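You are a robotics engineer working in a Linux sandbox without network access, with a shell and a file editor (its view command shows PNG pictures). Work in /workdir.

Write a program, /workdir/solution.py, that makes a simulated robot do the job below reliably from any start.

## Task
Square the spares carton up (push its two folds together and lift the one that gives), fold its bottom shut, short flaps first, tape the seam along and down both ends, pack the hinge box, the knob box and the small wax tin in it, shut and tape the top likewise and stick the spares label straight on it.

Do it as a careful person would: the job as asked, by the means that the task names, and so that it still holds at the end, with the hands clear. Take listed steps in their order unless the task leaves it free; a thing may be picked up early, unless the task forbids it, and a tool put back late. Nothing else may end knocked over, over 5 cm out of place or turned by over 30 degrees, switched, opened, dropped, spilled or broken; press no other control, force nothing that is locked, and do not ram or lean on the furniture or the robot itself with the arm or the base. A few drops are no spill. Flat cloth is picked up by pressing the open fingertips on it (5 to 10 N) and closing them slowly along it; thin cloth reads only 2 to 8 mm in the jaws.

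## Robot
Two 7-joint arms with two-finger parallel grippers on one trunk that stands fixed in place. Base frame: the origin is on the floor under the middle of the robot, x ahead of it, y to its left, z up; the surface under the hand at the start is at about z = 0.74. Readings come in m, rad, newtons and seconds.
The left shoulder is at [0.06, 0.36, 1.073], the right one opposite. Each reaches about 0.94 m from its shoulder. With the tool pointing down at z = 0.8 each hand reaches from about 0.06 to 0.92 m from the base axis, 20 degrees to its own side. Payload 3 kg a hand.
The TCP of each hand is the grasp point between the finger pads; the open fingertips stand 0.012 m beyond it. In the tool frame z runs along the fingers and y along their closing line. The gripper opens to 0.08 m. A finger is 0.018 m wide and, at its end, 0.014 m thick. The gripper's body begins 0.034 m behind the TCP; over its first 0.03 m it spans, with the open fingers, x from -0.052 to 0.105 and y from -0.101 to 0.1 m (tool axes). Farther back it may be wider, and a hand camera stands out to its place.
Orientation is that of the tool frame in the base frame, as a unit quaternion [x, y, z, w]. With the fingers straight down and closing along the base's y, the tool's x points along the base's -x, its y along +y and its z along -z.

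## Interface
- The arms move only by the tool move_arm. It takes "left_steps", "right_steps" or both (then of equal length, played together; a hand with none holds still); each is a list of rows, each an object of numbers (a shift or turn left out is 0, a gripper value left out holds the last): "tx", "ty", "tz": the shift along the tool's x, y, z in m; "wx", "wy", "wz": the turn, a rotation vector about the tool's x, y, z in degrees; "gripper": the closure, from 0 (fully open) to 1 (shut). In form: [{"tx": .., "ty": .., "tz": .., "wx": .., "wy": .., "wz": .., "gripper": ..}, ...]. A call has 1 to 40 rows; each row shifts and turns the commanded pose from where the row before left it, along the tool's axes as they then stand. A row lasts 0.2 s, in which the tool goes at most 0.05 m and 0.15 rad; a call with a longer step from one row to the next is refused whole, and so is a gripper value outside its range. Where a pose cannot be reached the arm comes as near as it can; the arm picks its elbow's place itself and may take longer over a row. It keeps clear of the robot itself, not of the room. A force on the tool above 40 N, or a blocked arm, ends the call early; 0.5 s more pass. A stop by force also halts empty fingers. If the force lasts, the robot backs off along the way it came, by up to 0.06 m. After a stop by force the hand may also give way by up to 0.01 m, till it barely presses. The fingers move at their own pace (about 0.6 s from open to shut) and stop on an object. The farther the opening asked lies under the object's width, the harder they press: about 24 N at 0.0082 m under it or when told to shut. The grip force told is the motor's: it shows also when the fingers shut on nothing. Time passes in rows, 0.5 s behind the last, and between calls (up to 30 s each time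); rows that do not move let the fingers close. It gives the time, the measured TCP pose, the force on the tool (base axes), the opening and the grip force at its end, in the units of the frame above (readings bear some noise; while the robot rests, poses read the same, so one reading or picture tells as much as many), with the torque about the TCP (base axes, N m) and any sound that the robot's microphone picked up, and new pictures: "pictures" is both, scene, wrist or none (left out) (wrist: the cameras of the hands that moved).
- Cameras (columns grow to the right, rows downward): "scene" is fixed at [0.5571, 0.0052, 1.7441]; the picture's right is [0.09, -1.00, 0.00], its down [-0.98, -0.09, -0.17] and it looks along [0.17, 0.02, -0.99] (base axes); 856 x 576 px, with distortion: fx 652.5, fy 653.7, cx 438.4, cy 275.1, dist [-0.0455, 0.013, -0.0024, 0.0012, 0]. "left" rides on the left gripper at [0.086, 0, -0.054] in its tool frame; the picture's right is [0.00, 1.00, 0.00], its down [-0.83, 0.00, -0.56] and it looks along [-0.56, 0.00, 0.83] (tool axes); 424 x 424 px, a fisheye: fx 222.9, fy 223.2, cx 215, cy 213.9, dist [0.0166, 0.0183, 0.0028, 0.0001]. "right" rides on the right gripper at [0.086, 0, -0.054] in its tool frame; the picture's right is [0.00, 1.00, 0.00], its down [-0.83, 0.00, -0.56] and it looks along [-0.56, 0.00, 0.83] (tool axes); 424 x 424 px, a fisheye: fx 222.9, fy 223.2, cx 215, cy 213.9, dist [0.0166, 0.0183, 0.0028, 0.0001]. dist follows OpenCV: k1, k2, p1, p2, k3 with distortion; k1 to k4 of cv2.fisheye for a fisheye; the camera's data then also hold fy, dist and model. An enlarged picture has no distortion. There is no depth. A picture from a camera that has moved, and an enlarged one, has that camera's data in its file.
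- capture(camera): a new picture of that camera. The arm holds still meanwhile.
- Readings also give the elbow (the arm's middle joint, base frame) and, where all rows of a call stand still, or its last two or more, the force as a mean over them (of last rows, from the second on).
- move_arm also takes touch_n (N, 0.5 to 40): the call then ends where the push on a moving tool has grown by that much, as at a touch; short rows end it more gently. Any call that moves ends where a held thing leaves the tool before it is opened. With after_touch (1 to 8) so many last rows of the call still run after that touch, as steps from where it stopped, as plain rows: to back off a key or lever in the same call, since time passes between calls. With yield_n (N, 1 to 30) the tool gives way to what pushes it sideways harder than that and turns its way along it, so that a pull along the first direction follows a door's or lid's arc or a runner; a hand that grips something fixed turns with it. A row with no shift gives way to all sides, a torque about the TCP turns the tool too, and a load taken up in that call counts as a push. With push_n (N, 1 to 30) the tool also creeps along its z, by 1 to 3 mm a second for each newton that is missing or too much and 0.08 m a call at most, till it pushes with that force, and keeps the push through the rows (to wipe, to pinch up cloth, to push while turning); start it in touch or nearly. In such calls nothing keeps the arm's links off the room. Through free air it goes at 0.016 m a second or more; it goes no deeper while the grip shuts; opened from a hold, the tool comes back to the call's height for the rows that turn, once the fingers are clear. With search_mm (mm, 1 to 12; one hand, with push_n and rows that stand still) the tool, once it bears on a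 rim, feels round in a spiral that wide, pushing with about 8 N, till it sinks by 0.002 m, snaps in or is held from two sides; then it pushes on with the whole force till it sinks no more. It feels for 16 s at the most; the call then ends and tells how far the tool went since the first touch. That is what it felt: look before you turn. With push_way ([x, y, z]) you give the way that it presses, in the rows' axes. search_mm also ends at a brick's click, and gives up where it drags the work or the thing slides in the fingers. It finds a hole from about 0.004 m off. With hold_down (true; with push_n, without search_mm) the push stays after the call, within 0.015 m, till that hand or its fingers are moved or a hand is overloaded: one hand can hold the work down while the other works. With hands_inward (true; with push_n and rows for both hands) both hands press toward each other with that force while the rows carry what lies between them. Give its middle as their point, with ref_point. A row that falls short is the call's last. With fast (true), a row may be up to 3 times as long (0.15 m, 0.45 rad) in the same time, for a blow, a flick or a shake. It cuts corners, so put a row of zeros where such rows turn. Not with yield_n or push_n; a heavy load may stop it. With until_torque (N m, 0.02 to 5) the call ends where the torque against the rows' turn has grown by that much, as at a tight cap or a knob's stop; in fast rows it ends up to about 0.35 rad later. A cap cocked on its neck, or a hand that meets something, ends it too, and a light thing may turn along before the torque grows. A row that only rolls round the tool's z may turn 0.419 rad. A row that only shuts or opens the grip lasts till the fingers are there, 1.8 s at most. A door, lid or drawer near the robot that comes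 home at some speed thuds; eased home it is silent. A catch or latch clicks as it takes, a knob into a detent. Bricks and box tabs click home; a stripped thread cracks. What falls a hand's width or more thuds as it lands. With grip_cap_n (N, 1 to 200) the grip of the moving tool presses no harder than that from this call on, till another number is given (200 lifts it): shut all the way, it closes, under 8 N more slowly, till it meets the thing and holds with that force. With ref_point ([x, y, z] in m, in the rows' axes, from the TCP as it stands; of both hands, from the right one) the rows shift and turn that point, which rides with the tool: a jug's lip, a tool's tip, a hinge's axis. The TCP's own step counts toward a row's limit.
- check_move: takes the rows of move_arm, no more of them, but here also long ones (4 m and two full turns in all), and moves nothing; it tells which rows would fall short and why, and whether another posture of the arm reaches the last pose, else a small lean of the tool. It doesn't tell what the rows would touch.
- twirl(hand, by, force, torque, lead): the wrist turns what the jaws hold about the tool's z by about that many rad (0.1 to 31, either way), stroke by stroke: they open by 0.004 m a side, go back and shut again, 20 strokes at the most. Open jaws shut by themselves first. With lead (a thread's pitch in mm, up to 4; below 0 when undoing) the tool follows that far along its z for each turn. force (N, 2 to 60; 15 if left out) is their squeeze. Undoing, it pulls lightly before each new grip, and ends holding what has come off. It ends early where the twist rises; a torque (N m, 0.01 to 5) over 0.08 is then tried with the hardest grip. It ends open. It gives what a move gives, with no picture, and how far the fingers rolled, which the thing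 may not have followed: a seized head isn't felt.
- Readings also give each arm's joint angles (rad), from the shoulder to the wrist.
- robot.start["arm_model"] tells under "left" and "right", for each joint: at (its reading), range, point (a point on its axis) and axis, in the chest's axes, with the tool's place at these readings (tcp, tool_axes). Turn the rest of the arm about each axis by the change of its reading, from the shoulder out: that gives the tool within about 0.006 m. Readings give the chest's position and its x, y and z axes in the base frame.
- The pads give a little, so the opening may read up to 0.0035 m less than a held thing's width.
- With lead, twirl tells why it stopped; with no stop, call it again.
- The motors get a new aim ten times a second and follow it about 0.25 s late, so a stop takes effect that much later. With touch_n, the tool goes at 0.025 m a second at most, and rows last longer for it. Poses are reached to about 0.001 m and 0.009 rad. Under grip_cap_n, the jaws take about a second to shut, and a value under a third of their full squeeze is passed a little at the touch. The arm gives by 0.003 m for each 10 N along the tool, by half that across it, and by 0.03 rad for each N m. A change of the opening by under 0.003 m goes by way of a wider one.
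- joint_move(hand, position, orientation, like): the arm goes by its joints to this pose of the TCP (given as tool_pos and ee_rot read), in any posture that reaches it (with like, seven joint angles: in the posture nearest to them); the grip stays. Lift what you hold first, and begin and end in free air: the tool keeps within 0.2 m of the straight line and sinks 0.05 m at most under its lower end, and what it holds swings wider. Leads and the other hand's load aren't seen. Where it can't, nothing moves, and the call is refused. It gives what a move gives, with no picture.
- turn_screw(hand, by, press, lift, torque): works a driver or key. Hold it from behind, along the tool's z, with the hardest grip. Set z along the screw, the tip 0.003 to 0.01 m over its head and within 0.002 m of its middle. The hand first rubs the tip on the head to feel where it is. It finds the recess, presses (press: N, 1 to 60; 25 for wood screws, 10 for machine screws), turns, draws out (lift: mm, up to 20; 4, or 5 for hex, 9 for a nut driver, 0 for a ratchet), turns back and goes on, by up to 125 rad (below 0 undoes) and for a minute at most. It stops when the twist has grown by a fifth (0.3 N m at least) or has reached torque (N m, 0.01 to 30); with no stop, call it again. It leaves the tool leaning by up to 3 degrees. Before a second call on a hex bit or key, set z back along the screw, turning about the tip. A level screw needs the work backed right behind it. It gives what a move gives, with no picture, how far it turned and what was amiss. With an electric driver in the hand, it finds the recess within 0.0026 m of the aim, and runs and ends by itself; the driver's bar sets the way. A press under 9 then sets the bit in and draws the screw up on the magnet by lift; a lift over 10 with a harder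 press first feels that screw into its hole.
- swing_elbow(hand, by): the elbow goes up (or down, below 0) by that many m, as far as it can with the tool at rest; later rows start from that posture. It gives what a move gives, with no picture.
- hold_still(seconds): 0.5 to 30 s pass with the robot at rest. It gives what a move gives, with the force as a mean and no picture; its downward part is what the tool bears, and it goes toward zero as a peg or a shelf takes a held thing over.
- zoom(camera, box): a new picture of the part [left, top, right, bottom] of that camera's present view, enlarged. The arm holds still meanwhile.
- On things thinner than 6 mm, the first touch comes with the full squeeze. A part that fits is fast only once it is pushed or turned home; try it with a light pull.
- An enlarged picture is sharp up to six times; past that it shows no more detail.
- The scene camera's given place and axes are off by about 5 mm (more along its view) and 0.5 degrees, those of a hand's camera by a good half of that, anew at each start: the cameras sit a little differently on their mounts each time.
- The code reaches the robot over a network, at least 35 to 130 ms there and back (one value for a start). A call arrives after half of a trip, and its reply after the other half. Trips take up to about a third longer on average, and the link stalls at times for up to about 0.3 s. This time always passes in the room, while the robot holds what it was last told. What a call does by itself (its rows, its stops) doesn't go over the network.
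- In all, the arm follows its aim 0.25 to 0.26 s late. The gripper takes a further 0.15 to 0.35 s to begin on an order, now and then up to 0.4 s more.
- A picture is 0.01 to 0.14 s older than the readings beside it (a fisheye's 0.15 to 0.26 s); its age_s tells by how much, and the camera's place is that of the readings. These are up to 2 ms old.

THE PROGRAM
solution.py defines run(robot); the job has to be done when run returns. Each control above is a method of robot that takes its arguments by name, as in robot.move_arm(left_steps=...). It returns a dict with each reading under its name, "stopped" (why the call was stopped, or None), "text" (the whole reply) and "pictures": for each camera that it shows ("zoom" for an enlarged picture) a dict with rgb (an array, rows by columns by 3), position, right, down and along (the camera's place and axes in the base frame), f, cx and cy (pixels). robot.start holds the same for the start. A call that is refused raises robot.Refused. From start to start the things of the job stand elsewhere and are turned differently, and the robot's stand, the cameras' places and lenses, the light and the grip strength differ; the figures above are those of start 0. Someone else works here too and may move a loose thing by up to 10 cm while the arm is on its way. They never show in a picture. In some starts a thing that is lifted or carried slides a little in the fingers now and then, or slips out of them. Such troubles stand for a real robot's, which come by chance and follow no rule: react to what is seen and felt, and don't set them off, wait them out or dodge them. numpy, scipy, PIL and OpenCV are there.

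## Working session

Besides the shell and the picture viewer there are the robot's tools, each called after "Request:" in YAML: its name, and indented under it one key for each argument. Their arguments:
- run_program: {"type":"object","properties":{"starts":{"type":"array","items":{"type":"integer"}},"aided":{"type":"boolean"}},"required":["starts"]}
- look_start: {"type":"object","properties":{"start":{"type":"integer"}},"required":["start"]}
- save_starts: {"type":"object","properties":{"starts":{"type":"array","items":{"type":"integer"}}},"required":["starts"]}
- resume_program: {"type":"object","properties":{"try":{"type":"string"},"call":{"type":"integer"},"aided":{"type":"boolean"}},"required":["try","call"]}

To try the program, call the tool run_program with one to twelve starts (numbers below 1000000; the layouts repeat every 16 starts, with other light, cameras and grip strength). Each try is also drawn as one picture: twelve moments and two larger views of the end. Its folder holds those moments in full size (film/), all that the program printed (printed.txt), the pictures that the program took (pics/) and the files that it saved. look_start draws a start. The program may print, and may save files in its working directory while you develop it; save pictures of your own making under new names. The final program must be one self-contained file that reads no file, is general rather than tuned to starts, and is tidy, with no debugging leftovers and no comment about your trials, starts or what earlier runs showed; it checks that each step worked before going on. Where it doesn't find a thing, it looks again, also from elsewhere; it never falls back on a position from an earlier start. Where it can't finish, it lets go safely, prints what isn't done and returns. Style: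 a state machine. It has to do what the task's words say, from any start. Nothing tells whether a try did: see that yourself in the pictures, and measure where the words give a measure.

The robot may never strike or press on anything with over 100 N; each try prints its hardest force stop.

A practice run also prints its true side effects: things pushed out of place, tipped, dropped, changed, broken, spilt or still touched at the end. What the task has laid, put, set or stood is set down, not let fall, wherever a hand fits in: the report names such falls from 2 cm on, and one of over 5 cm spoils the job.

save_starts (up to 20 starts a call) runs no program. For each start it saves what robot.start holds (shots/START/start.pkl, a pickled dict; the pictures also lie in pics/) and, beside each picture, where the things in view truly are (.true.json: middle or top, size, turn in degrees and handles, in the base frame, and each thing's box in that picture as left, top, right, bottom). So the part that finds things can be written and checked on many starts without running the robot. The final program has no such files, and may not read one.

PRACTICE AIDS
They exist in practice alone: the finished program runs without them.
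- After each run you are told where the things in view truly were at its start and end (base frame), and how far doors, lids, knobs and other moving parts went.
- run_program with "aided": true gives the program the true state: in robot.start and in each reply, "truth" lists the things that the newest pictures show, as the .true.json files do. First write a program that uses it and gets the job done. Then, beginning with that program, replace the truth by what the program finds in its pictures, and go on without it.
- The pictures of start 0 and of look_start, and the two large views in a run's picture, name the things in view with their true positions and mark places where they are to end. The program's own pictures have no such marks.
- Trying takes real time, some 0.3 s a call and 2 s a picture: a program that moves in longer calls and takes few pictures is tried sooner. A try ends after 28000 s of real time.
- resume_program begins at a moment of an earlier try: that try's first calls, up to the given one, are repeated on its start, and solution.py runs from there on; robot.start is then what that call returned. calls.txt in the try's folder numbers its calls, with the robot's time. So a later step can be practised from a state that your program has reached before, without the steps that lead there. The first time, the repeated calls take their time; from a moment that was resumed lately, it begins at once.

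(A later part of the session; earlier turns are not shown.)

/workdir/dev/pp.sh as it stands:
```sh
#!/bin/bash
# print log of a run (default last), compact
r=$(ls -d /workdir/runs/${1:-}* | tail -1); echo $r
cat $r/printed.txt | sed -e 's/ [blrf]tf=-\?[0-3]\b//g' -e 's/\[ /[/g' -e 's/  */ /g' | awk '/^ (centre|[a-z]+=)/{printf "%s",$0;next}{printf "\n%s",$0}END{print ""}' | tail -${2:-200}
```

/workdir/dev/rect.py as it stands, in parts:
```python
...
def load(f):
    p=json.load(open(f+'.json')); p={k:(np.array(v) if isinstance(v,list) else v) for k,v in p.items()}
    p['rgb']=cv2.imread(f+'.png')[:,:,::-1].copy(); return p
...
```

View /workdir/start0/pics/000_scene.png

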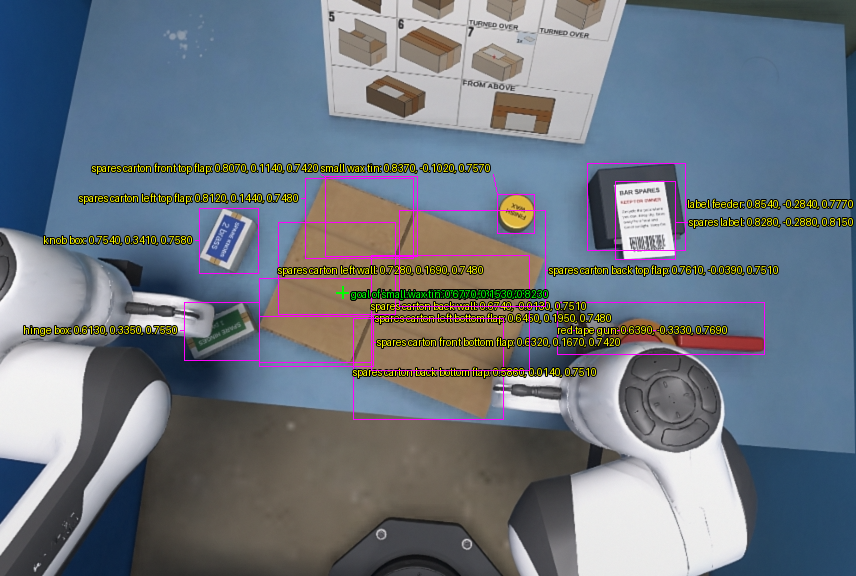

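```bash
cd /workdir; ls runs; ls runs/025*/ runs/025*/pics; dev/pp.sh 025 60; cat runs/025*/calls.txt | tail -50; ls pics
```

```text
002_start6
003_start3
004_start12
005_start12
006_start12
007_start3
008_start3
009_start3
010_start12
011_start12
012_start12
012_start3
013_start12
013_start3
014_start3
015_start3
016_start3
017_start3
018_start3
019_start3
020_start3
021_start3
022_start3
023_start3
024_start3
025_start3
runs/025_start3/:
calls.txt
film
film.png
pics
printed.txt
solution.py

runs/025_start3/pics:
081_scene.json
081_scene.png
088_scene.json
088_scene.png
090_scene.json
090_scene.png
095_scene.json
095_scene.png
103_scene.json
103_scene.png
115_scene.json
115_scene.png
122_scene.json
122_scene.png
138_scene.json
138_scene.png
145_scene.json
145_scene.png
146_zoom.json
146_zoom.png
153_scene.json
153_scene.png
154_scene.json
154_scene.png
156_zoom.json
156_zoom.png
158_left.json
158_left.png
161_left.json
161_left.png
/workdir/runs/025_start3
 bbf=-9 bw=93 fbf=-1 lbf=67 lw=87 rbf=68 rw=87 centre [0.64 -0.032 0.871] yaw -0.5 bbf=-29 bw=94 fbf=-3 lbf=67 lw=86 rbf=68 rw=86 centre [0.64 -0.0325 0.871 ] yaw -0.3 bbf=-30 bw=92 fbf=-2 lbf=88 lw=88 rbf=88 rw=88 centre [0.639 -0.0345 0.871 ] yaw -0.8
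[108] on r:[0.638 -0.124 1.014] e[0. 1. 3.] 0.6d F[-2.4 -0.6 6.4] w40.2
[110] 36 r:[0.64 -0.078 1.002] e[1. -1. 6.] 0.8d F[-3.1 -3.3 8.1] w40.2
[113] l:[0.64 0.104 1.035] e[-1. -2. 1.] 0.4d F[0.5 0.5 0.2] w80.0 bbf=-29 bw=92 fbf=34 lbf=88 lw=88 rbf=82 rw=88 centre [0.639 -0.0335 0.871 ] yaw -0.8
[116] P l:[0.644 0.111 0.98 ] e[3. 0. 2.] 0.3d F[-0.1 -0.1 0.4] w39.9 r:[0.639 -0.086 0.989] e[1. 0. 3.] 0.8d F[0.3 1. 5.5] w40.1
[118] l:[0.639 0.053 0.996] e[-1. 1. 0.] 0.4d F[1. 2.7 -0.3] w39.9
[120] l:[0.638 0.018 0.983] e[-2. -1. 1.] 0.7d F[-2. 2.8 3.8] w40.5
[122] l:[0.638 -0.01 0.963] e[-2. -1. 3.] 0.4d F[0.3 -1. 6.7] w39.6 r:[0.64 -0.058 0.962] e[2. 0. 2.] 0.6d F[2.1 0.2 3.6] w39.7
[123] l:[0.637 -0.007 0.941] e[-2. -3. 3.] 0.5d F[-0.5 -3.4 5.9] w39.9 r:[0.639 -0.059 0.939] e[1. 3. 1.] 0.7d F[-1. 2.4 3.9] w40.2
[125] l:[0.638 0.049 1.028] e[-2. 1. -2.] 0.4d F[-0.7 -0.2 -0.1] w39.9 r:[0.638 -0.114 1.029] e[0. 1. -1.] 0.5d F[0.8 0.6 0.2] w40.2 bbf=43 bw=91 fbf=44 lbf=87 lw=89 rbf=87 rw=89 centre [0.64 -0.045 0.871] yaw -1.0
[134] 44 l:[0.608 -0.044 0.986] e[-1. 0. 1.] 0.2d F[0.7 -0.7 1.1] w73.0
[136] 54 l:[0.608 -0.045 0.977] e[-1. -0. 0.] 0.2d F[0.3 -1.4 2.1] w57.4
[137] 66 l:[0.609 -0.044 0.967] e[0. 0. 2.] 0.3d F[0.1 0.1 4.4] w42.1
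[139] 80 l:[0.61 -0.044 0.953] e[1. 1. 4.] 0.4d F[-0.3 -0.1 6.5] w30.8
[140] l:[0.61 -0.044 0.938] e[0. 0. 5.] 0.4d F[0.9 0.2 10. ] w30.5
[142] press l:[0.61 -0.045 0.938] e[0. -1. 8.] 0.3d F[-0.9 1. 15.6] w30.5 bbf=90 bw=90 fbf=90 lbf=90 lw=90 rbf=90 rw=90 centre [0.6395 -0.047 0.871 ] yaw -1.0
[144] hold r:[0.649 -0.502 0.767] e[2. 2. -2.] 0.0d F[-0.4 -0.6 0. ] w48.3
[146] grip r:[0.648 -0.502 0.767] e[1. 2. -2.] 0.1d F[-1. 0.3 0. ] w21.8
[159] gun l:[0.61 -0.046 0.938] e[0. -1. 8.] 0.3d F[0.2 1.2 15.8] w30.9 r:[0.825 -0.05 1.141] e[1. -1. 3.] 0.5d F[-0.6 0.1 -4.6] w21.8 bbf=90 bw=90 fbf=90 lbf=90 lw=90 rbf=90 rw=90 centre [0.6395 -0.047 0.871 ] yaw -1.0
[161] l:[0.61 -0.046 0.938] e[0. -1. 8.] 0.3d F[0. -1. 14.6] w30.9 r:[0.816 -0.05 1.044] e[-0. -0. -2.] 0.5d F[-0.9 -0.4 -3.7] w21.8
[163] touch l:[0.61 -0.046 0.938] e[0. -1. 8.] 0.3d F[-0.4 0.5 14.4] w30.9 r:[0.799 -0.052 1.048] e[1. -2. 2.] 1.4d F[4. 0.9 -5. ] w21.8 heard=rip
[165] up l:[0.61 -0.046 0.938] e[0. -1. 8.] 0.3d F[-1.8 1. 16.5] w30.9 r:[0.799 -0.052 1.083] e[-0. -3. 1.] 1.6d F[5.3 0. -4.5] w21.8 heard=rip
[166] up l:[0.61 -0.046 0.938] e[0. -1. 8.] 0.3d F[-0.5 -0.1 15.4] w30.9 r:[0.799 -0.051 1.099] e[0. -1. 1.] 0.9d F[3.3 -0.2 -2.4] w21.8
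[168] edge30 l:[0.61 -0.046 0.938] e[0. -1. 8.] 0.3d F[0. 1.1 14.7] w30.9 r:[0.797 -0.051 1.104] e[-0. -1. -0.] 0.4d F[0.2 -0.2 -3.6] w21.8
[169] edge60 l:[0.61 -0.046 0.938] e[0. -1. 8.] 0.3d F[0.2 1.3 16.3] w30.9 r:[0.794 -0.048 1.107] e[0. 1. 0.] 0.4d F[-0.2 -0.2 -4.4] w21.8
[171] edge90 l:[0.61 -0.046 0.938] e[0. -1. 8.] 0.3d F[0. 0.4 15.1] w30.9 r:[0.79 -0.051 1.108] e[-0. -1. 0.] 0.4d F[-0.2 -0.6 -4.5] w21.8
[172] top l:[0.61 -0.046 0.938] e[0. -1. 8.] 0.3d F[0.6 0.5 15.1] w30.9 r:[0.778 -0.049 1.11 ] e[-1. 0. 1.] 0.5d F[1.8 -0.1 2.4] w21.8 heard=rip
[175] top l:[0.61 -0.046 0.938] e[0. -1. 8.] 0.3d F[-0.8 0.5 15.3] w30.9 r:[0.716 -0.049 1.113] e[-1. -0. 1.] 0.7d F[0.2 -0.7 -1.1] w21.8 heard=rip
[179] l:[0.641 0.014 0.96 ] e[0. -1. -1.] 0.5d F[0.1 0.8 -0.2] w31.1 r:[0.716 -0.049 1.113] e[-0. -1. 1.] 0.6d F[-0.9 0.6 0.3] w21.8 heard=rip
[180] l:[0.64 0.015 0.939] e[-1. 0. 4.] 0.2d F[-4.4 -0.7 12.5] w31.1 r:[0.716 -0.049 1.113] e[-1. -1. 1.] 0.5d F[0.1 1.1 -0.2] w21.8
[182] press l:[0.64 0.015 0.939] e[-1. 0. 5.] 0.4d F[-1.9 0.6 14.4] w31.1 r:[0.716 -0.049 1.113] e[-1. -1. 1.] 0.5d F[0. -0.4 -1.7] w21.8 bbf=90 bw=90 fbf=90 lbf=90 lw=90 rbf=90 rw=90 centre [0.639 -0.046 0.871] yaw -1.0
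[187] end l:[0.64 0.015 0.939] e[-1. 0. 5.] 0.3d F[-1.9 -0.6 15.4] w31.1 r:[0.43 -0.044 1.077] e[0. -2. 2.] 0.4d F[-0.1 0. -2.1] w21.8 heard=rip, rip, rip, rip
[189] edge0 l:[0.64 0.015 0.939] e[-1. 0. 5.] 0.3d F[-1.6 0.8 14. ] w31.1 r:[0.412 -0.043 1.073] e[-1. -1. 1.] 0.9d F[-0.3 0.4 -4.2] w21.8
[191] edge45 l:[0.64 0.015 0.939] e[-1. 0. 5.] 0.3d F[-1.5 -0.3 14.1] w31.1 r:[0.407 -0.043 1.07 ] e[-1. -1. 1.] 0.3d F[-0.5 -0.5 -3.9] w21.8
[192] edge90 l:[0.64 0.015 0.939] e[-1. 0. 5.] 0.3d F[-1.5 0.8 15.2] w31.1 r:[0.405 -0.041 1.065] e[-0. 0. 1.] 0.7d F[-2.6 -0.3 1.1] w21.8 heard=rip
[194] down l:[0.644 0.017 0.939] e[4. 2. 5.] 0.7d F[1.2 0.3 2.5] w30.8 r:[0.399 -0.039 1.051] e[-1. 3. 45.] 1.9d F[0.5 0.1 -3.9] w22.0 STOP row 6 (right hand): the force on the tool passed its limit at 43
 RESYNC right [0.57 -0.16 -0.2 2.71 1.88 1.35 -0.39]
[196] cut46 l:[0.644 0.016 0.939] e[0. -0. 0.] 0.0d F[-0.8 -0.7 3.8] w30.9 r:[0.419 -0.042 1.023] e[-1. 1. 3.] 0.4d F[-0.8 -1.4 -4.1] w22.0
[198] cut54 l:[0.644 0.016 0.939] e[0. -0. 0.] 0.2d F[-0.6 0. 4.3] w30.9 r:[0.439 -0.041 1.035] e[-1. 2. 2.] 0.3d F[0.6 -0.8 -3.9] w22.0
[199] cut62 l:[0.644 0.016 0.939] e[0. -0. 0.] 0.0d F[-0.8 -1.7 4.5] w31.2 r:[0.461 -0.044 1.041] e[1. -1. -1.] 0.2d F[0.2 0.3 -4.2] w22.0 heard=snap
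[201] away l:[0.644 0.016 0.939] e[0. -0. 0.] 0.0d F[-1.3 -0.3 4.5] w31.2 r:[0.424 -0.043 1.042] e[-1. -1. -0.] 0.2d F[0.1 -0.2 -4.2] w22.0
[204] l:[0.644 0.017 0.939] e[-0. 0. 0.] 0.2d F[0. -0.3 4. ] w31.2 r:[0.74 -0.047 1.167] e[-1. 1. 1.] 0.1d F[0.6 -0.3 -4. ] w21.9 bbf=90 bw=90 fbf=90 lbf=90 lw=90 rbf=90 rw=90 centre [0.647 -0.043 0.871] yaw 1.0 bbf=90 bw=90 fbf=90 lbf=90 lw=90 rbf=90 rw=90 centre [0.647 -0.043 0.871] yaw 1.0
80 128.7 s move_arm
81 132.2 s move_arm
82 134.5 s move_arm
83 136.2 s move_arm
84 137.3 s move_arm
85 138.7 s move_arm
86 140.1 s move_arm
87 141.0 s move_arm
88 142.2 s move_arm
89 142.2 s capture
90 144.2 s move_arm
91 146.1 s move_arm
92 148.2 s move_arm
93 156.8 s move_arm
94 158.8 s move_arm
95 158.9 s capture
96 160.8 s move_arm
97 162.8 s move_arm
98 164.8 s move_arm
99 166.5 s move_arm
100 167.9 s move_arm
101 169.2 s move_arm
102 170.6 s move_arm
103 172.2 s move_arm
104 174.8 s move_arm
105 178.7 s move_arm
106 180.3 s move_arm
107 181.2 s move_arm
108 182.0 s move_arm
109 182.0 s capture
110 187.0 s move_arm
111 189.2 s move_arm
112 190.6 s move_arm
113 192.1 s move_arm
114 193.8 s move_arm
115 193.8 s capture
116 193.9 s zoom
117 195.9 s move_arm
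118 197.5 s move_arm
119 199.1 s move_arm
120 201.0 s move_arm
121 204.3 s move_arm
122 204.4 s capture
123 204.4 s capture
124 206.8 s move_arm
125 206.9 s zoom
126 210.7 s move_arm
127 210.7 s capture
128 216.5 s move_arm
129 216.5 s capture
all0.png
all1.png
m.png
```

```bash
cd /workdir; cat dev/rect.py; cat dev/mont.py; cat dev/k4.py; ls shots/3 shots/3/pics; for r in runs/*; do echo $r $(ls $r/pics | wc -l); done
```

```text
import json,numpy as np,cv2
from lib import *
def load(f):
    p=json.load(open(f+'.json')); p={k:(np.array(v) if isinstance(v,list) else v) for k,v in p.items()}
    p['rgb']=cv2.imread(f+'.png')[:,:,::-1].copy(); return p
def rect(p,o,u,v,ur,vr,res,grid=0.01):
    a=np.arange(ur[0],ur[1],res); c=np.arange(vr[1],vr[0],-res)
    A,C=np.meshgrid(a,c); P=np.array(o)+A[...,None]*np.array(u)+C[...,None]*np.array(v)
    uv=project(p,P).astype(np.float32)
    im=cv2.remap(p['rgb'],uv[...,0],uv[...,1],cv2.INTER_CUBIC)
    if grid:
        ov=im.copy()
        for k in range(int(np.ceil(ur[0]/grid)),int(np.floor(ur[1]/grid))+1):
            x=int(round((k*grid-ur[0])/res)); cv2.line(ov,(x,0),(x,im.shape[0]),(0,255,0) if k%5 else (255,255,0),1)
            if k%2==0: cv2.putText(im,str(int(round(k*grid*1000))),(x+1,10),0,.35,(255,0,255)); cv2.putText(ov,str(int(round(k*grid*1000))),(x+1,10),0,.35,(255,0,255))
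        for k in range(int(np.ceil(vr[0]/grid)),int(np.floor(vr[1]/grid))+1):
            y=int(round((vr[1]-k*grid)/res)); cv2.line(ov,(0,y),(im.shape[1],y),(0,255,0) if k%5 else (255,255,0),1)
            if k%2==0: cv2.putText(im,str(int(round(k*grid*1000))),(0,y-1),0,.35,(255,0,255)); cv2.putText(ov,str(int(round(k*grid*1000))),(0,y-1),0,.35,(255,0,255))
        im=cv2.addWeighted(im,.7,ov,.3,0)
    return im
def save(im,f='/workdir/pics/m.png'): cv2.imwrite(f,im[:,:,::-1])
def ray(p,uv):
    uv=np.array(uv,float); d=p['along']+(uv[0]-p['cx'])/p['f']*p['right']+(uv[1]-p['cy'])/p['f']*p['down']; return d
def onz(p,uv,z):
    d=ray(p,uv); return p['position']+d*(z-p['position'][2])/d[2]
import sys,glob,os
from PIL import Image,ImageDraw
# usage: mont.py [run] [cols] [width] [pattern] [from] [to]
a=sys.argv[1:]
run=sorted(glob.glob('/workdir/runs/*'))[-1] if not a or a[0]=='-' else glob.glob(f'/workdir/runs/{int(a[0]):03d}_*')[0]
cols=int(a[1]) if len(a)>1 else 3; w=int(a[2]) if len(a)>2 else 500
pat=a[3] if len(a)>3 else ''
fs=[f for f in sorted(glob.glob(run+f'/pics/*{pat}*.png')) if not os.path.basename(f).startswith('000')]
if len(a)>4: fs=fs[int(a[4]):int(a[5]) if len(a)>5 else None]
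ims=[Image.open(f).convert('RGB') for f in fs]
ims=[i.resize((w,int(i.height*w/i.width)),Image.LANCZOS) for i in ims]
rows=[ims[i:i+cols] for i in range(0,len(ims),cols)]
W=Image.new('RGB',(w*min(cols,len(ims)),sum(max(i.height for i in r) for r in rows)))
y=0;k=0
for r in rows:
    for j,i in enumerate(r):
        ImageDraw.Draw(i).text((3,3),os.path.basename(fs[k])[:-4],fill=(255,255,0)); k+=1
        W.paste(i,(j*w,y))
    y+=max(i.height for i in r)
W.save('/workdir/pics/m.png'); print(run,len(fs),W.size)
from kin import *
kr=Kin('right'); kl=Kin('left')
H=pose([-.036,-.017,0],axes(-Z,x=-X))
for xc,yc,top in ((.64,-.035,.9255),(.62,.1,.9255),(.62,-.1,.9255),(.62,0,.85)):
    G0=pose([.635,-.466,.769],rot(Z,82)); T=G0@H
    W=[shift(T,[0,0,.06]),T,shift(T,[0,0,.2]),pose([.63,-.35,1.03],down(0)),gunpose([xc+.145,yc-.1,top+.06],30)@H]
    W+=[gunpose([xc+x,yc,top+z],a)@H for x,z,a in ((.145,.04,92),(.126,-.05,92),(.126,.012,92),(0,.012,65),(-.126,.012,45),(-.126,-.05,45),(-.126,-.05,80))]
    print(xc,yc,top); kr.path(W)
shots/3:
pics
start.pkl

shots/3/pics:
000_left.json
000_left.png
000_left.true.json
000_right.json
000_right.png
000_right.true.json
000_scene.json
000_scene.png
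000_scene.true.json
runs/002_start6 18
runs/003_start3 18
runs/004_start12 20
runs/005_start12 14
runs/006_start12 20
runs/007_start3 14
runs/008_start3 16
runs/009_start3 10
runs/010_start12 20
runs/011_start12 14
runs/012_start12 18
runs/012_start3 18
runs/013_start12 26
runs/013_start3 26
runs/014_start3 26
runs/015_start3 14
runs/016_start3 26
runs/017_start3 2
runs/018_start3 10
runs/019_start3 28
runs/020_start3 28
runs/021_start3 30
runs/022_start3 18
runs/023_start3 50
runs/024_start3 30
runs/025_start3 30
```

View /workdir/runs/025_start3/pics/146_zoom.png

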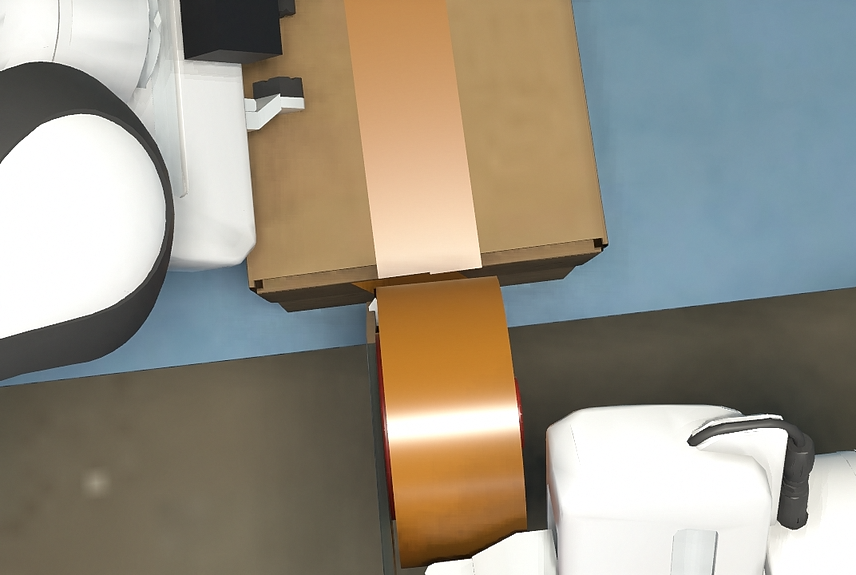

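```bash
cd /workdir/dev; cat c1.py | head -30; python3 - <<'E'
import json,glob
for f in sorted(glob.glob('/workdir/shots/*/pics/*.true.json')):
    t=json.load(open(f))
    things=t if isinstance(t,list) else t.get('things',t)
    for x in things:
        if 'gun' in x['name']: print(f[15:],x)
E
```

```text
import json,glob,pickle,numpy as np
from lib import *
def truth(n):
    T={}
    for f in glob.glob(f'/workdir/shots/{n}/pics/*.true.json'):
        d=json.load(open(f))
        for t in (d if isinstance(d,list) else d.get('things',d)): T[t['name'].replace('spares carton ','')]=t
    return T
def corners(t):
    s=t['size']; R=rot(Z,t['yaw']); return np.array([np.array(t['centre'])+R@[a*s[0]/2,b*s[1]/2,0] for a in(-1,1) for b in(-1,1)])
if __name__=='__main__':
  for n in range(16):
    T=truth(n); i=T['inside']; R=rot(Z,i['yaw']+90); c=np.array(i['top'])+R@[0,-.08,0]
    g=T['red tape gun']; Rg=rot(Z,g['yaw']); gp=np.array([np.array(g['centre'])+Rg@p for p in ([.1535,-.05,0],[.128,-.02,0],[.08,.04,0])])
    s=f"{n:2d} c {c[:2].round(3)} yaw {i['yaw']+90:4.0f} gun ymax {gp[:,1].max():.3f} x{gp[gp[:,1].argmax(),0]:.2f} "
    for k in ('hinge box','knob box','small wax tin'):
        P=corners(T[k]) if k!='small wax tin' else np.array([np.array(T[k]['centre'])+[a*.028,b*.028,0] for a in(-1,1) for b in(-1,1)])
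        s+=f" | x {P[:,0].min():.2f}-{P[:,0].max():.2f} dy {P[:,1].min()-gp[:,1].max():.3f}"
    print(s)
0/pics/000_left.true.json {'name': 'red tape gun', 'centre': [0.639, -0.333, 0.769], 'size': [0.307, 0.125, 0.058], 'yaw': 92.0, 'tilt': 0, 'foot_top_z': [0.74, 0.798], 'handles': [[0.66, -0.426, 0.769]], 'box': [-53, 146, -2, 212]}
0/pics/000_right.true.json {'name': 'red tape gun', 'centre': [0.639, -0.333, 0.769], 'size': [0.307, 0.125, 0.058], 'yaw': 92.0, 'tilt': 0, 'foot_top_z': [0.74, 0.798], 'handles': [[0.66, -0.426, 0.769]], 'box': [45, 146, 205, 229]}
0/pics/000_scene.true.json {'name': 'red tape gun', 'centre': [0.639, -0.333, 0.769], 'size': [0.307, 0.125, 0.058], 'yaw': 92.0, 'tilt': 0, 'foot_top_z': [0.74, 0.798], 'handles': [[0.66, -0.426, 0.769]], 'box': [557, 302, 764, 354]}
1/pics/000_left.true.json {'name': 'red tape gun', 'centre': [0.666, -0.535, 0.769], 'size': [0.307, 0.125, 0.058], 'yaw': 65.0, 'tilt': 0, 'foot_top_z': [0.74, 0.798], 'handles': [[0.642, -0.627, 0.769]], 'box': [-52, 151, 4, 226]}
1/pics/000_right.true.json {'name': 'red tape gun', 'centre': [0.666, -0.535, 0.769], 'size': [0.307, 0.125, 0.058], 'yaw': 65.0, 'tilt': 0, 'foot_top_z': [0.74, 0.798], 'handles': [[0.642, -0.627, 0.769]], 'box': [39, 189, 170, 272]}
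1/pics/000_scene.true.json {'name': 'red tape gun', 'centre': [0.666, -0.535, 0.769], 'size': [0.307, 0.125, 0.058], 'yaw': 65.0, 'tilt': 0, 'foot_top_z': [0.74, 0.798], 'handles': [[0.642, -0.627, 0.769]], 'box': [494, 417, 616, 584]}
10/pics/000_left.true.json {'name': 'red tape gun', 'centre': [0.619, -0.496, 0.769], 'size': [0.307, 0.125, 0.058], 'yaw': 79.0, 'tilt': 0, 'foot_top_z': [0.74, 0.798], 'handles': [[0.617, -0.592, 0.769]], 'box': [-52, 175, 12, 233]}
10/pics/000_right.true.json {'name': 'red tape gun', 'centre': [0.619, -0.496, 0.769], 'size': [0.307, 0.125, 0.058], 'yaw': 79.0, 'tilt': 0, 'foot_top_z': [0.74, 0.798], 'handles': [[0.617, -0.592, 0.769]], 'box': [-2, 171, 136, 260]}
10/pics/000_scene.true.json {'name': 'red tape gun', 'centre': [0.619, -0.496, 0.769], 'size': [0.307, 0.125, 0.058], 'yaw': 79.0, 'tilt': 0, 'foot_top_z': [0.74, 0.798], 'handles': [[0.617, -0.592, 0.769]], 'box': [622, 218, 825, 290]}
11/pics/000_left.true.json {'name': 'red tape gun', 'centre': [0.635, -0.466, 0.769], 'size': [0.307, 0.125, 0.058], 'yaw': 82.0, 'tilt': 0, 'foot_top_z': [0.74, 0.798], 'handles': [[0.639, -0.561, 0.769]], 'box': [-52, 191, 9, 246]}
11/pics/000_right.true.json {'name': 'red tape gun', 'centre': [0.635, -0.466, 0.769], 'size': [0.307, 0.125, 0.058], 'yaw': 82.0, 'tilt': 0, 'foot_top_z': [0.74, 0.798], 'handles': [[0.639, -0.561, 0.769]], 'box': [-5, 104, 167, 212]}
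11/pics/000_scene.true.json {'name': 'red tape gun', 'centre': [0.635, -0.466, 0.769], 'size': [0.307, 0.125, 0.058], 'yaw': 82.0, 'tilt': 0, 'foot_top_z': [0.74, 0.798], 'handles': [[0.639, -0.561, 0.769]], 'box': [563, 79, 682, 183]}
12/pics/000_left.true.json {'name': 'red tape gun', 'centre': [0.635, -0.366, 0.769], 'size': [0.307, 0.125, 0.058], 'yaw': 82.0, 'tilt': 0, 'foot_top_z': [0.74, 0.798], 'handles': [[0.639, -0.461, 0.769]], 'box': [-49, 181, 24, 239]}
12/pics/000_right.true.json {'name': 'red tape gun', 'centre': [0.635, -0.366, 0.769], 'size': [0.307, 0.125, 0.058], 'yaw': 82.0, 'tilt': 0, 'foot_top_z': [0.74, 0.798], 'handles': [[0.639, -0.461, 0.769]], 'box': [34, 89, 210, 192]}
12/pics/000_scene.true.json {'name': 'red tape gun', 'centre': [0.635, -0.366, 0.769], 'size': [0.307, 0.125, 0.058], 'yaw': 82.0, 'tilt': 0, 'foot_top_z': [0.74, 0.798], 'handles': [[0.639, -0.461, 0.769]]}
13/pics/000_left.true.json {'name': 'red tape gun', 'centre': [0.663, -0.483, 0.769], 'size': [0.307, 0.125, 0.058], 'yaw': 89.0, 'tilt': 0, 'foot_top_z': [0.74, 0.798], 'handles': [[0.678, -0.577, 0.769]], 'box': [-52, 185, -1, 245]}
13/pics/000_right.true.json {'name': 'red tape gun', 'centre': [0.663, -0.483, 0.769], 'size': [0.307, 0.125, 0.058], 'yaw': 89.0, 'tilt': 0, 'foot_top_z': [0.74, 0.798], 'handles': [[0.678, -0.577, 0.769]], 'box': [23, 137, 159, 214]}
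13/pics/000_scene.true.json {'name': 'red tape gun', 'centre': [0.663, -0.483, 0.769], 'size': [0.307, 0.125, 0.058], 'yaw': 89.0, 'tilt': 0, 'foot_top_z': [0.74, 0.798], 'handles': [[0.678, -0.577, 0.769]], 'box': [556, 406, 741, 584]}
14/pics/000_left.true.json {'name': 'red tape gun', 'centre': [0.714, -0.323, 0.769], 'size': [0.307, 0.125, 0.058], 'yaw': 79.0, 'tilt': 0, 'foot_top_z': [0.74, 0.798], 'handles': [[0.713, -0.418, 0.769]], 'box': [-45, 211, 25, 261]}
14/pics/000_right.true.json {'name': 'red tape gun', 'centre': [0.714, -0.323, 0.769], 'size': [0.307, 0.125, 0.058], 'yaw': 79.0, 'tilt': 0, 'foot_top_z': [0.74, 0.798], 'handles': [[0.713, -0.418, 0.769]], 'box': [35, 173, 192, 265]}
14/pics/000_scene.true.json {'name': 'red tape gun', 'centre': [0.714, -0.323, 0.769], 'size': [0.307, 0.125, 0.058], 'yaw': 79.0, 'tilt': 0, 'foot_top_z': [0.74, 0.798], 'handles': [[0.713, -0.418, 0.769]], 'box': [604, 154, 686, 203]}
15/pics/000_left.true.json {'name': 'red tape gun', 'centre': [0.728, -0.516, 0.769], 'size': [0.307, 0.125, 0.058], 'yaw': 100.0, 'tilt': 0, 'foot_top_z': [0.74, 0.798], 'handles': [[0.76, -0.605, 0.769]], 'box': [-52, 176, 4, 227]}
15/pics/000_right.true.json {'name': 'red tape gun', 'centre': [0.728, -0.516, 0.769], 'size': [0.307, 0.125, 0.058], 'yaw': 100.0, 'tilt': 0, 'foot_top_z': [0.74, 0.798], 'handles': [[0.76, -0.605, 0.769]], 'box': [44, 161, 193, 235]}
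15/pics/000_scene.true.json {'name': 'red tape gun', 'centre': [0.728, -0.516, 0.769], 'size': [0.307, 0.125, 0.058], 'yaw': 100.0, 'tilt': 0, 'foot_top_z': [0.74, 0.798], 'handles': [[0.76, -0.605, 0.769]], 'box': [598, 150, 759, 255]}
2/pics/000_left.true.json {'name': 'red tape gun', 'centre': [0.65, -0.315, 0.769], 'size': [0.307, 0.125, 0.058], 'yaw': 94.0, 'tilt': 0, 'foot_top_z': [0.74, 0.798], 'handles': [[0.674, -0.407, 0.769]], 'box': [-39, 228, 29, 278]}
2/pics/000_right.true.json {'name': 'red tape gun', 'centre': [0.65, -0.315, 0.769], 'size': [0.307, 0.125, 0.058], 'yaw': 94.0, 'tilt': 0, 'foot_top_z': [0.74, 0.798], 'handles': [[0.674, -0.407, 0.769]], 'box': [15, 170, 140, 242]}
2/pics/000_scene.true.json {'name': 'red tape gun', 'centre': [0.65, -0.315, 0.769], 'size': [0.307, 0.125, 0.058], 'yaw': 94.0, 'tilt': 0, 'foot_top_z': [0.74, 0.798], 'handles': [[0.674, -0.407, 0.769]], 'box': [611, 144, 682, 209]}
3/pics/000_left.true.json {'name': 'red tape gun', 'centre': [0.635, -0.466, 0.769], 'size': [0.307, 0.125, 0.058], 'yaw': 82.0, 'tilt': 0, 'foot_top_z': [0.74, 0.798], 'handles': [[0.639, -0.561, 0.769]], 'box': [-52, 186, 24, 247]}
3/pics/000_right.true.json {'name': 'red tape gun', 'centre': [0.635, -0.466, 0.769], 'size': [0.307, 0.125, 0.058], 'yaw': 82.0, 'tilt': 0, 'foot_top_z': [0.74, 0.798], 'handles': [[0.639, -0.561, 0.769]], 'box': [40, 127, 189, 211]}
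3/pics/000_scene.true.json {'name': 'red tape gun', 'centre': [0.635, -0.466, 0.769], 'size': [0.307, 0.125, 0.058], 'yaw': 82.0, 'tilt': 0, 'foot_top_z': [0.74, 0.798], 'handles': [[0.639, -0.561, 0.769]], 'box': [599, 246, 667, 329]}
4/pics/000_left.true.json {'name': 'red tape gun', 'centre': [0.696, -0.385, 0.769], 'size': [0.307, 0.125, 0.058], 'yaw': 80.0, 'tilt': 0, 'foot_top_z': [0.74, 0.798], 'handles': [[0.697, -0.48, 0.769]], 'box': [-53, 211, 6, 263]}
4/pics/000_right.true.json {'name': 'red tape gun', 'centre': [0.696, -0.385, 0.769], 'size': [0.307, 0.125, 0.058], 'yaw': 80.0, 'tilt': 0, 'foot_top_z': [0.74, 0.798], 'handles': [[0.697, -0.48, 0.769]], 'box': [50, 208, 180, 275]}
4/pics/000_scene.true.json {'name': 'red tape gun', 'centre': [0.696, -0.385, 0.769], 'size': [0.307, 0.125, 0.058], 'yaw': 80.0, 'tilt': 0, 'foot_top_z': [0.74, 0.798], 'handles': [[0.697, -0.48, 0.769]], 'box': [471, 437, 587, 584]}
5/pics/000_left.true.json {'name': 'red tape gun', 'centre': [0.65, -0.374, 0.769], 'size': [0.307, 0.125, 0.058], 'yaw': 78.0, 'tilt': 0, 'foot_top_z': [0.74, 0.798], 'handles': [[0.648, -0.469, 0.769]], 'box': [-52, 162, 25, 227]}
5/pics/000_right.true.json {'name': 'red tape gun', 'centre': [0.65, -0.374, 0.769], 'size': [0.307, 0.125, 0.058], 'yaw': 78.0, 'tilt': 0, 'foot_top_z': [0.74, 0.798], 'handles': [[0.648, -0.469, 0.769]], 'box': [36, 172, 187, 258]}
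5/pics/000_scene.true.json {'name': 'red tape gun', 'centre': [0.65, -0.374, 0.769], 'size': [0.307, 0.125, 0.058], 'yaw': 78.0, 'tilt': 0, 'foot_top_z': [0.74, 0.798], 'handles': [[0.648, -0.469, 0.769]], 'box': [415, 439, 528, 584]}
6/pics/000_left.true.json {'name': 'red tape gun', 'centre': [0.748, -0.384, 0.769], 'size': [0.307, 0.125, 0.058], 'yaw': 82.0, 'tilt': 0, 'foot_top_z': [0.74, 0.798], 'handles': [[0.752, -0.479, 0.769]], 'box': [-48, 230, 33, 289]}
6/pics/000_right.true.json {'name': 'red tape gun', 'centre': [0.748, -0.384, 0.769], 'size': [0.307, 0.125, 0.058], 'yaw': 82.0, 'tilt': 0, 'foot_top_z': [0.74, 0.798], 'handles': [[0.752, -0.479, 0.769]], 'box': [63, 231, 187, 292]}
6/pics/000_scene.true.json {'name': 'red tape gun', 'centre': [0.748, -0.384, 0.769], 'size': [0.307, 0.125, 0.058], 'yaw': 82.0, 'tilt': 0, 'foot_top_z': [0.74, 0.798], 'handles': [[0.752, -0.479, 0.769]], 'box': [420, 12, 502, 133]}
7/pics/000_left.true.json {'name': 'red tape gun', 'centre': [0.612, -0.344, 0.769], 'size': [0.307, 0.125, 0.058], 'yaw': 82.0, 'tilt': 0, 'foot_top_z': [0.74, 0.798], 'handles': [[0.617, -0.439, 0.769]], 'box': [-52, 175, -7, 238]}
7/pics/000_right.true.json {'name': 'red tape gun', 'centre': [0.612, -0.344, 0.769], 'size': [0.307, 0.125, 0.058], 'yaw': 82.0, 'tilt': 0, 'foot_top_z': [0.74, 0.798], 'handles': [[0.617, -0.439, 0.769]], 'box': [-17, 69, 175, 197]}
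7/pics/000_scene.true.json {'name': 'red tape gun', 'centre': [0.612, -0.344, 0.769], 'size': [0.307, 0.125, 0.058], 'yaw': 82.0, 'tilt': 0, 'foot_top_z': [0.74, 0.798], 'handles': [[0.617, -0.439, 0.769]], 'box': [617, 257, 772, 295]}
8/pics/000_left.true.json {'name': 'red tape gun', 'centre': [0.707, -0.57, 0.769], 'size': [0.307, 0.125, 0.058], 'yaw': 98.0, 'tilt': 0, 'foot_top_z': [0.74, 0.798], 'handles': [[0.738, -0.66, 0.769]], 'box': [-48, 191, 6, 235]}
8/pics/000_right.true.json {'name': 'red tape gun', 'centre': [0.707, -0.57, 0.769], 'size': [0.307, 0.125, 0.058], 'yaw': 98.0, 'tilt': 0, 'foot_top_z': [0.74, 0.798], 'handles': [[0.738, -0.66, 0.769]], 'box': [40, 200, 161, 261]}
8/pics/000_scene.true.json {'name': 'red tape gun', 'centre': [0.707, -0.57, 0.769], 'size': [0.307, 0.125, 0.058], 'yaw': 98.0, 'tilt': 0, 'foot_top_z': [0.74, 0.798], 'handles': [[0.738, -0.66, 0.769]], 'box': [629, 62, 808, 185]}
9/pics/000_left.true.json {'name': 'red tape gun', 'centre': [0.635, -0.366, 0.769], 'size': [0.307, 0.125, 0.058], 'yaw': 82.0, 'tilt': 0, 'foot_top_z': [0.74, 0.798], 'handles': [[0.639, -0.461, 0.769]], 'box': [-45, 201, 35, 260]}
9/pics/000_right.true.json {'name': 'red tape gun', 'centre': [0.635, -0.366, 0.769], 'size': [0.307, 0.125, 0.058], 'yaw': 82.0, 'tilt': 0, 'foot_top_z': [0.74, 0.798], 'handles': [[0.639, -0.461, 0.769]], 'box': [-19, 88, 155, 204]}
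9/pics/000_scene.true.json {'name': 'red tape gun', 'centre': [0.635, -0.366, 0.769], 'size': [0.307, 0.125, 0.058], 'yaw': 82.0, 'tilt': 0, 'foot_top_z': [0.74, 0.798], 'handles': [[0.639, -0.461, 0.769]], 'box': [621, 110, 768, 204]}
```

```bash
cd /workdir; ls runs/002*/pics runs/003*/pics runs/017*/pics runs/023*/pics | grep png | tr '\n' ' '; python3 -c "
import pickle
s=pickle.load(open('shots/3/start.pkl','rb'))
print(s.keys())
for k,v in s['pictures']['scene'].items(): print(k, v if k!='rgb' else v.shape)
for k,v in s['pictures']['left'].items(): print(k, v if k!='rgb' else v.shape)
print(s['text'][:1500] if 'text' in s else '')
"; cat shots/3/pics/000_scene.true.json
```

```text
000_left.png 000_right.png 000_scene.png 001_zoom.png 002_zoom.png 003_zoom.png 004_zoom.png 005_zoom.png 006_zoom.png 000_left.png 000_right.png 000_scene.png 002_zoom.png 004_zoom.png 007_zoom.png 009_zoom.png 012_zoom.png 014_zoom.png 069_scene.png 081_scene.png 088_scene.png 090_scene.png 095_scene.png 098_scene.png 100_scene.png 102_scene.png 104_scene.png 106_scene.png 109_scene.png 115_scene.png 122_scene.png 123_zoom.png 125_zoom.png 128_zoom.png 131_zoom.png 132_scene.png 135_scene.png 136_left.png 138_zoom.png 140_zoom.png 144_zoom.png 145_scene.png 150_zoom.png 151_scene.png dict_keys(['stopped', 'text', 'time', 'left_tool_pos', 'left_ee_rot', 'left_ft_force', 'left_moment', 'left_grip_width', 'left_grip_force', 'left_joint angles', 'left_elbow', 'right_tool_pos', 'right_ee_rot', 'right_ft_force', 'right_moment', 'right_grip_width', 'right_grip_force', 'right_joint angles', 'right_elbow', 'chest position', 'chest axes', 'pictures', 'arm_model'])
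position [ 0.4896 -0.0253  1.7524]
right [-0.1086 -0.9941  0.    ]
down [-0.9681  0.1058 -0.2273]
along [ 0.226  -0.0247 -0.9738]
f 626.7
cx 438.4
cy 275.1
fy 627.8
dist [-0.0455  0.013  -0.0024  0.0012  0.    ]
model radial
age_s 0.094
rgb (576, 856, 3)
position [0.4062 0.1977 1.1022]
right [ 9.e-04  1.e+00 -1.e-04]
down [ 8.281e-01 -8.000e-04  5.605e-01]
along [ 5.605e-01 -6.000e-04 -8.281e-01]
f 222.9
cx 215.0
cy 213.9
fy 223.2
dist [0.0166 0.0183 0.0028 0.0001]
model fisheye
age_s 0.17
rgb (424, 424, 3)
time: 0.0
left_tool_pos: [0.493, 0.1975, 1.0479]
left_ee_rot: [0.001, 1.0, 0.0, 0.0]
left_ft_force: [-0.8, -0.6, -0.7]
left_moment: [0.0, 0.01, 0.01]
left_grip_width: 0.08
left_grip_force: 0.0
left_joint angles: [0.244, -0.229, 0.11, 2.386, 0.03, 0.984, 0.335]
left_elbow: [0.0659, 0.3471, 1.3963]
right_tool_pos: [0.5748, -0.2666, 1.0837]
right_ee_rot: [0.0, 1.0, 0.0, 0.0]
right_ft_force: [-0.8, 0.5, 1.0]
right_moment: [0.03, 0.01, -0.01]
right_grip_width: 0.08
right_grip_force: 0.1
right_joint angles: [0.093, -0.082, 0.086, 2.131, 0.007, 1.091, 0.173]
right_elbow: [0.1156, -0.3487, 1.3953]
chest position: [-0.0, 0.0, 1.0731]
chest axes: [[1.0, 0.0, 0.0], [0.0, 1.0, 0.0], [0.0, 0.0, 1.0]]
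{"time_s": 0.0, "things": [{"name": "hinge box", "centre": [0.779, 0.282, 0.755], "size": [0.1, 0.048, 0.03], "yaw": 172.0, "tilt": 0, "foot_top_z": [0.74, 0.77], "box": [217, 225, 256, 288]}, {"name": "spares carton inside", "top": [0.655, 0.0, 0.823], "size": [0.208, 0.148], "yaw": -90.0}, {"name": "knob box", "centre": [0.597, 0.29, 0.758], "size": [0.085, 0.052, 0.036], "yaw": -70.0, "tilt": 0, "foot_top_z": [0.74, 0.776], "box": [203, 339, 269, 385]}, {"name": "small wax tin", "centre": [0.757, 0.182, 0.757], "size": [0.056, 0.056, 0.034], "yaw": 26.0, "tilt": 0, "foot_top_z": [0.74, 0.774], "box": [278, 244, 315, 280]}, {"name": "spares label", "centre": [0.815, -0.4, 0.815], "size": [0.076, 0.114, 0.0], "yaw": -90.0, "tilt": 0, "foot_top_z": [0.814, 0.816], "box": [617, 144, 676, 216]}, {"name": "spares carton back bottom flap", "centre": [0.609, -0.16, 0.751], "handles": [[0.576, -0.196, 0.751]], "moves": "turns", "axis": [0.0, -1.0, 0.0], "pivot": [0.649, -0.16, 0.751], "now": 0.0, "shut_open": [90.0, 0.0], "box": [445, 298, 582, 361]}, {"name": "spares carton left bottom flap", "centre": [0.613, 0.03, 0.748], "handles": [[0.58, 0.004, 0.749]], "moves": "turns", "axis": [0.0, -1.0, 0.03], "pivot": [0.653, 0.03, 0.748], "now": 0.0, "shut_open": [90.0, 0.0], "box": [348, 309, 446, 370]}, {"name": "red tape gun", "centre": [0.635, -0.466, 0.769], "size": [0.307, 0.125, 0.058], "yaw": 82.0, "tilt": 0, "foot_top_z": [0.74, 0.798], "handles": [[0.639, -0.561, 0.769]], "box": [599, 246, 667, 329]}, {"name": "spares carton back wall", "centre": [0.7, -0.16, 0.751], "moves": "turns", "axis": [-1.0, 0.0, 0.0], "pivot": [0.7, -0.27, 0.749], "now": 178.0, "shut_open": [90.0, 0.0], "box": [435, 237, 575, 312]}, {"name": "spares carton front bottom flap", "centre": [0.609, 0.0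, 0.742], "handles": [[0.576, 0.036, 0.742]], "moves": "turns", "axis": [0.0, 1.0, 0.0], "pivot": [0.649, 0.0, 0.742], "now": 0.0, "shut_open": [90.0, 0.0], "box": [352, 312, 479, 372]}, {"name": "spares carton left wall", "centre": [0.7, 0.03, 0.748], "moves": "turns", "axis": [-1.0, 0.0, 0.0], "pivot": [0.7, -0.05, 0.749], "now": 2.0, "shut_open": [90.0, 0.0], "box": [341, 253, 442, 322]}, {"name": "spares carton back top flap", "centre": [0.791, -0.16, 0.751], "handles": [[0.824, -0.16, 0.751]], "moves": "turns", "axis": [0.0, 1.0, 0.0], "pivot": [0.751, -0.16, 0.751], "now": 0.0, "shut_open": [90.0, 0.0], "box": [432, 192, 564, 251]}, {"name": "label feeder", "centre": [0.841, -0.4, 0.777], "size": [0.12, 0.118, 0.075], "yaw": -90.0, "tilt": 0, "foot_top_z": [0.74, 0.815], "box": [591, 128, 685, 212]}]}
```

```bash
cd /workdir; python3 dev/mont.py 2 3 520 zoom; 
```

```text
/workdir/runs/002_start6 6 (1560, 698)
```

View /workdir/pics/m.png

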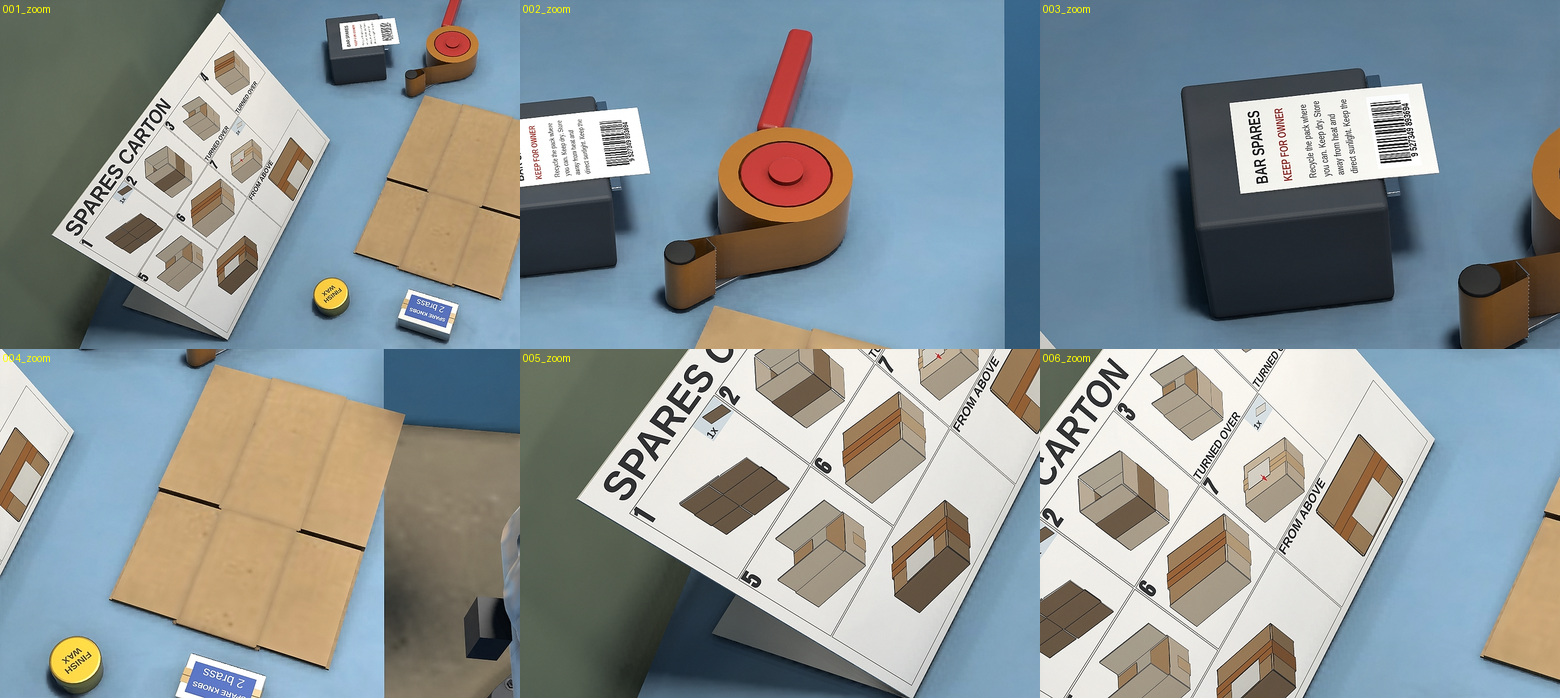

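```bash
cd /workdir/dev; cat kin.py k3.py
```

```text
import pickle,numpy as np
from lib import *
_st=pickle.load(open('/workdir/shots/0/start.pkl','rb'))
def K(a): return np.array([[0,-a[2],a[1]],[a[2],0,-a[0]],[-a[1],a[0],0]])
class Kin:
    def __init__(s,h,st=_st):
        m=st['arm_model'][h]; s.at=np.array(m['at']); s.lo,s.hi=np.array(m['range']).T
        s.P=np.array(m['point'])+st['chest position']; s.A=np.array([unit(a) for a in m['axis']])
        s.T=pose(np.array(m['tcp'])+st['chest position'],Rot.from_matrix(np.array(m['tool_axes']).T).as_matrix())
        s.K=[K(a) for a in s.A]; s.K2=[k@k for k in s.K]
    def fk(s,q):
        R=np.eye(3); t=np.zeros(3); P=[];A=[]
        for i in range(7):
            P.append(R@s.P[i]+t); A.append(R@s.A[i]); d=q[i]-s.at[i]
            Ri=np.eye(3)+np.sin(d)*s.K[i]+(1-np.cos(d))*s.K2[i]
            t=t+R@(s.P[i]-Ri@s.P[i]); R=R@Ri
        return pose(t,R)@s.T,np.array(P),np.array(A)
    def ik(s,T,q,it=60,null=.25):
        q=np.array(q,float); mid=(s.lo+s.hi)/2; half=(s.hi-s.lo)/2
        for i in range(it):
            F,P,A=s.fk(q); e=np.r_[T[:3,3]-F[:3,3],.3*rv(T[:3,:3]@F[:3,:3].T)]
            J=np.vstack([np.cross(A,F[:3,3]-P).T,.3*A.T]); Ji=J.T@inv(J@J.T+1e-4*np.eye(6))
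            g=-((q-mid)/half)**5*null*(i<it-6)
            dq=Ji@e+(np.eye(7)-Ji@J)@g; dq*=min(1,.3/(np.abs(dq).max()+1e-9)); q=np.clip(q+dq,s.lo,s.hi)
        return q,np.linalg.norm(e)
    def margin(s,q): return np.minimum(q-s.lo,s.hi-q)
    def path(s,Ts,q=None,show=True,names=None):
        q=s.at if q is None else q; prev=s.fk(q)[0]; worst=9; err=0
        for k,T in enumerate(Ts):
            n=int(nsteps(prev,T,.05,.2))+1; em=0
            for j in range(n): q,e=s.ik(blend(prev,T,(j+1)/n),q,14); em=max(em,e)
            q,e=s.ik(T,q,25); prev=T; m=s.margin(q); worst=min(worst,m.min()); err=max(err,e)
            if show: print(names[k] if names else k,T[:3,3].round(2),'q',q.round(2),'m%.2f j%d e%.3f/%.3f'%(m.min(),m.argmin()+1,e,em),'elbow',s.fk(q)[1][3].round(2))
        return q,worst,err
from kin import *
kl=Kin('left'); kr=Kin('right')
def sq(s,c,rho,tau,half=.0835):
    # s=+1 left; rho=0: camera up; tilt tau towards the camera side
    R=rot(Y,rho)@rot(X,s*tau)@axes(-s*Y,x=Z)
    return tip(np.array(c)+[0,s*half,0],R,[.009*np.sign(tau),0,.012])
for yc in (-.14,.2):
  for s,k in ((1,kl),(-1,kr)):
    print('stand',yc,s)
    k.path([pose([.64,yc+s*.15,1.0],down(90*s)),sq(s,[.64,yc,.89],-90,22),sq(s,[.62,yc,.96],-45,22),sq(s,[.64,yc*.6,.87],0,22)])
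for yc in (-.08,.1):
  for s,k in ((1,kl),(-1,kr)):
   for d in (-1,1):
    print('flip',yc,s,d)
    k.path([pose([.64,yc+s*.15,1.0],down(90*s)),sq(s,[.64,yc,1.0],0,22,.15),sq(s,[.64,yc,1.0],d*90,0,.15),sq(s,[.64,yc,.85],d*180,-35),sq(s,[.62,yc,.94],d*180,0),sq(s,[.62,yc,.94],d*90,0),sq(s,[.62,yc,.94],0,0),sq(s,[.64,yc,.815],0,22)])
```

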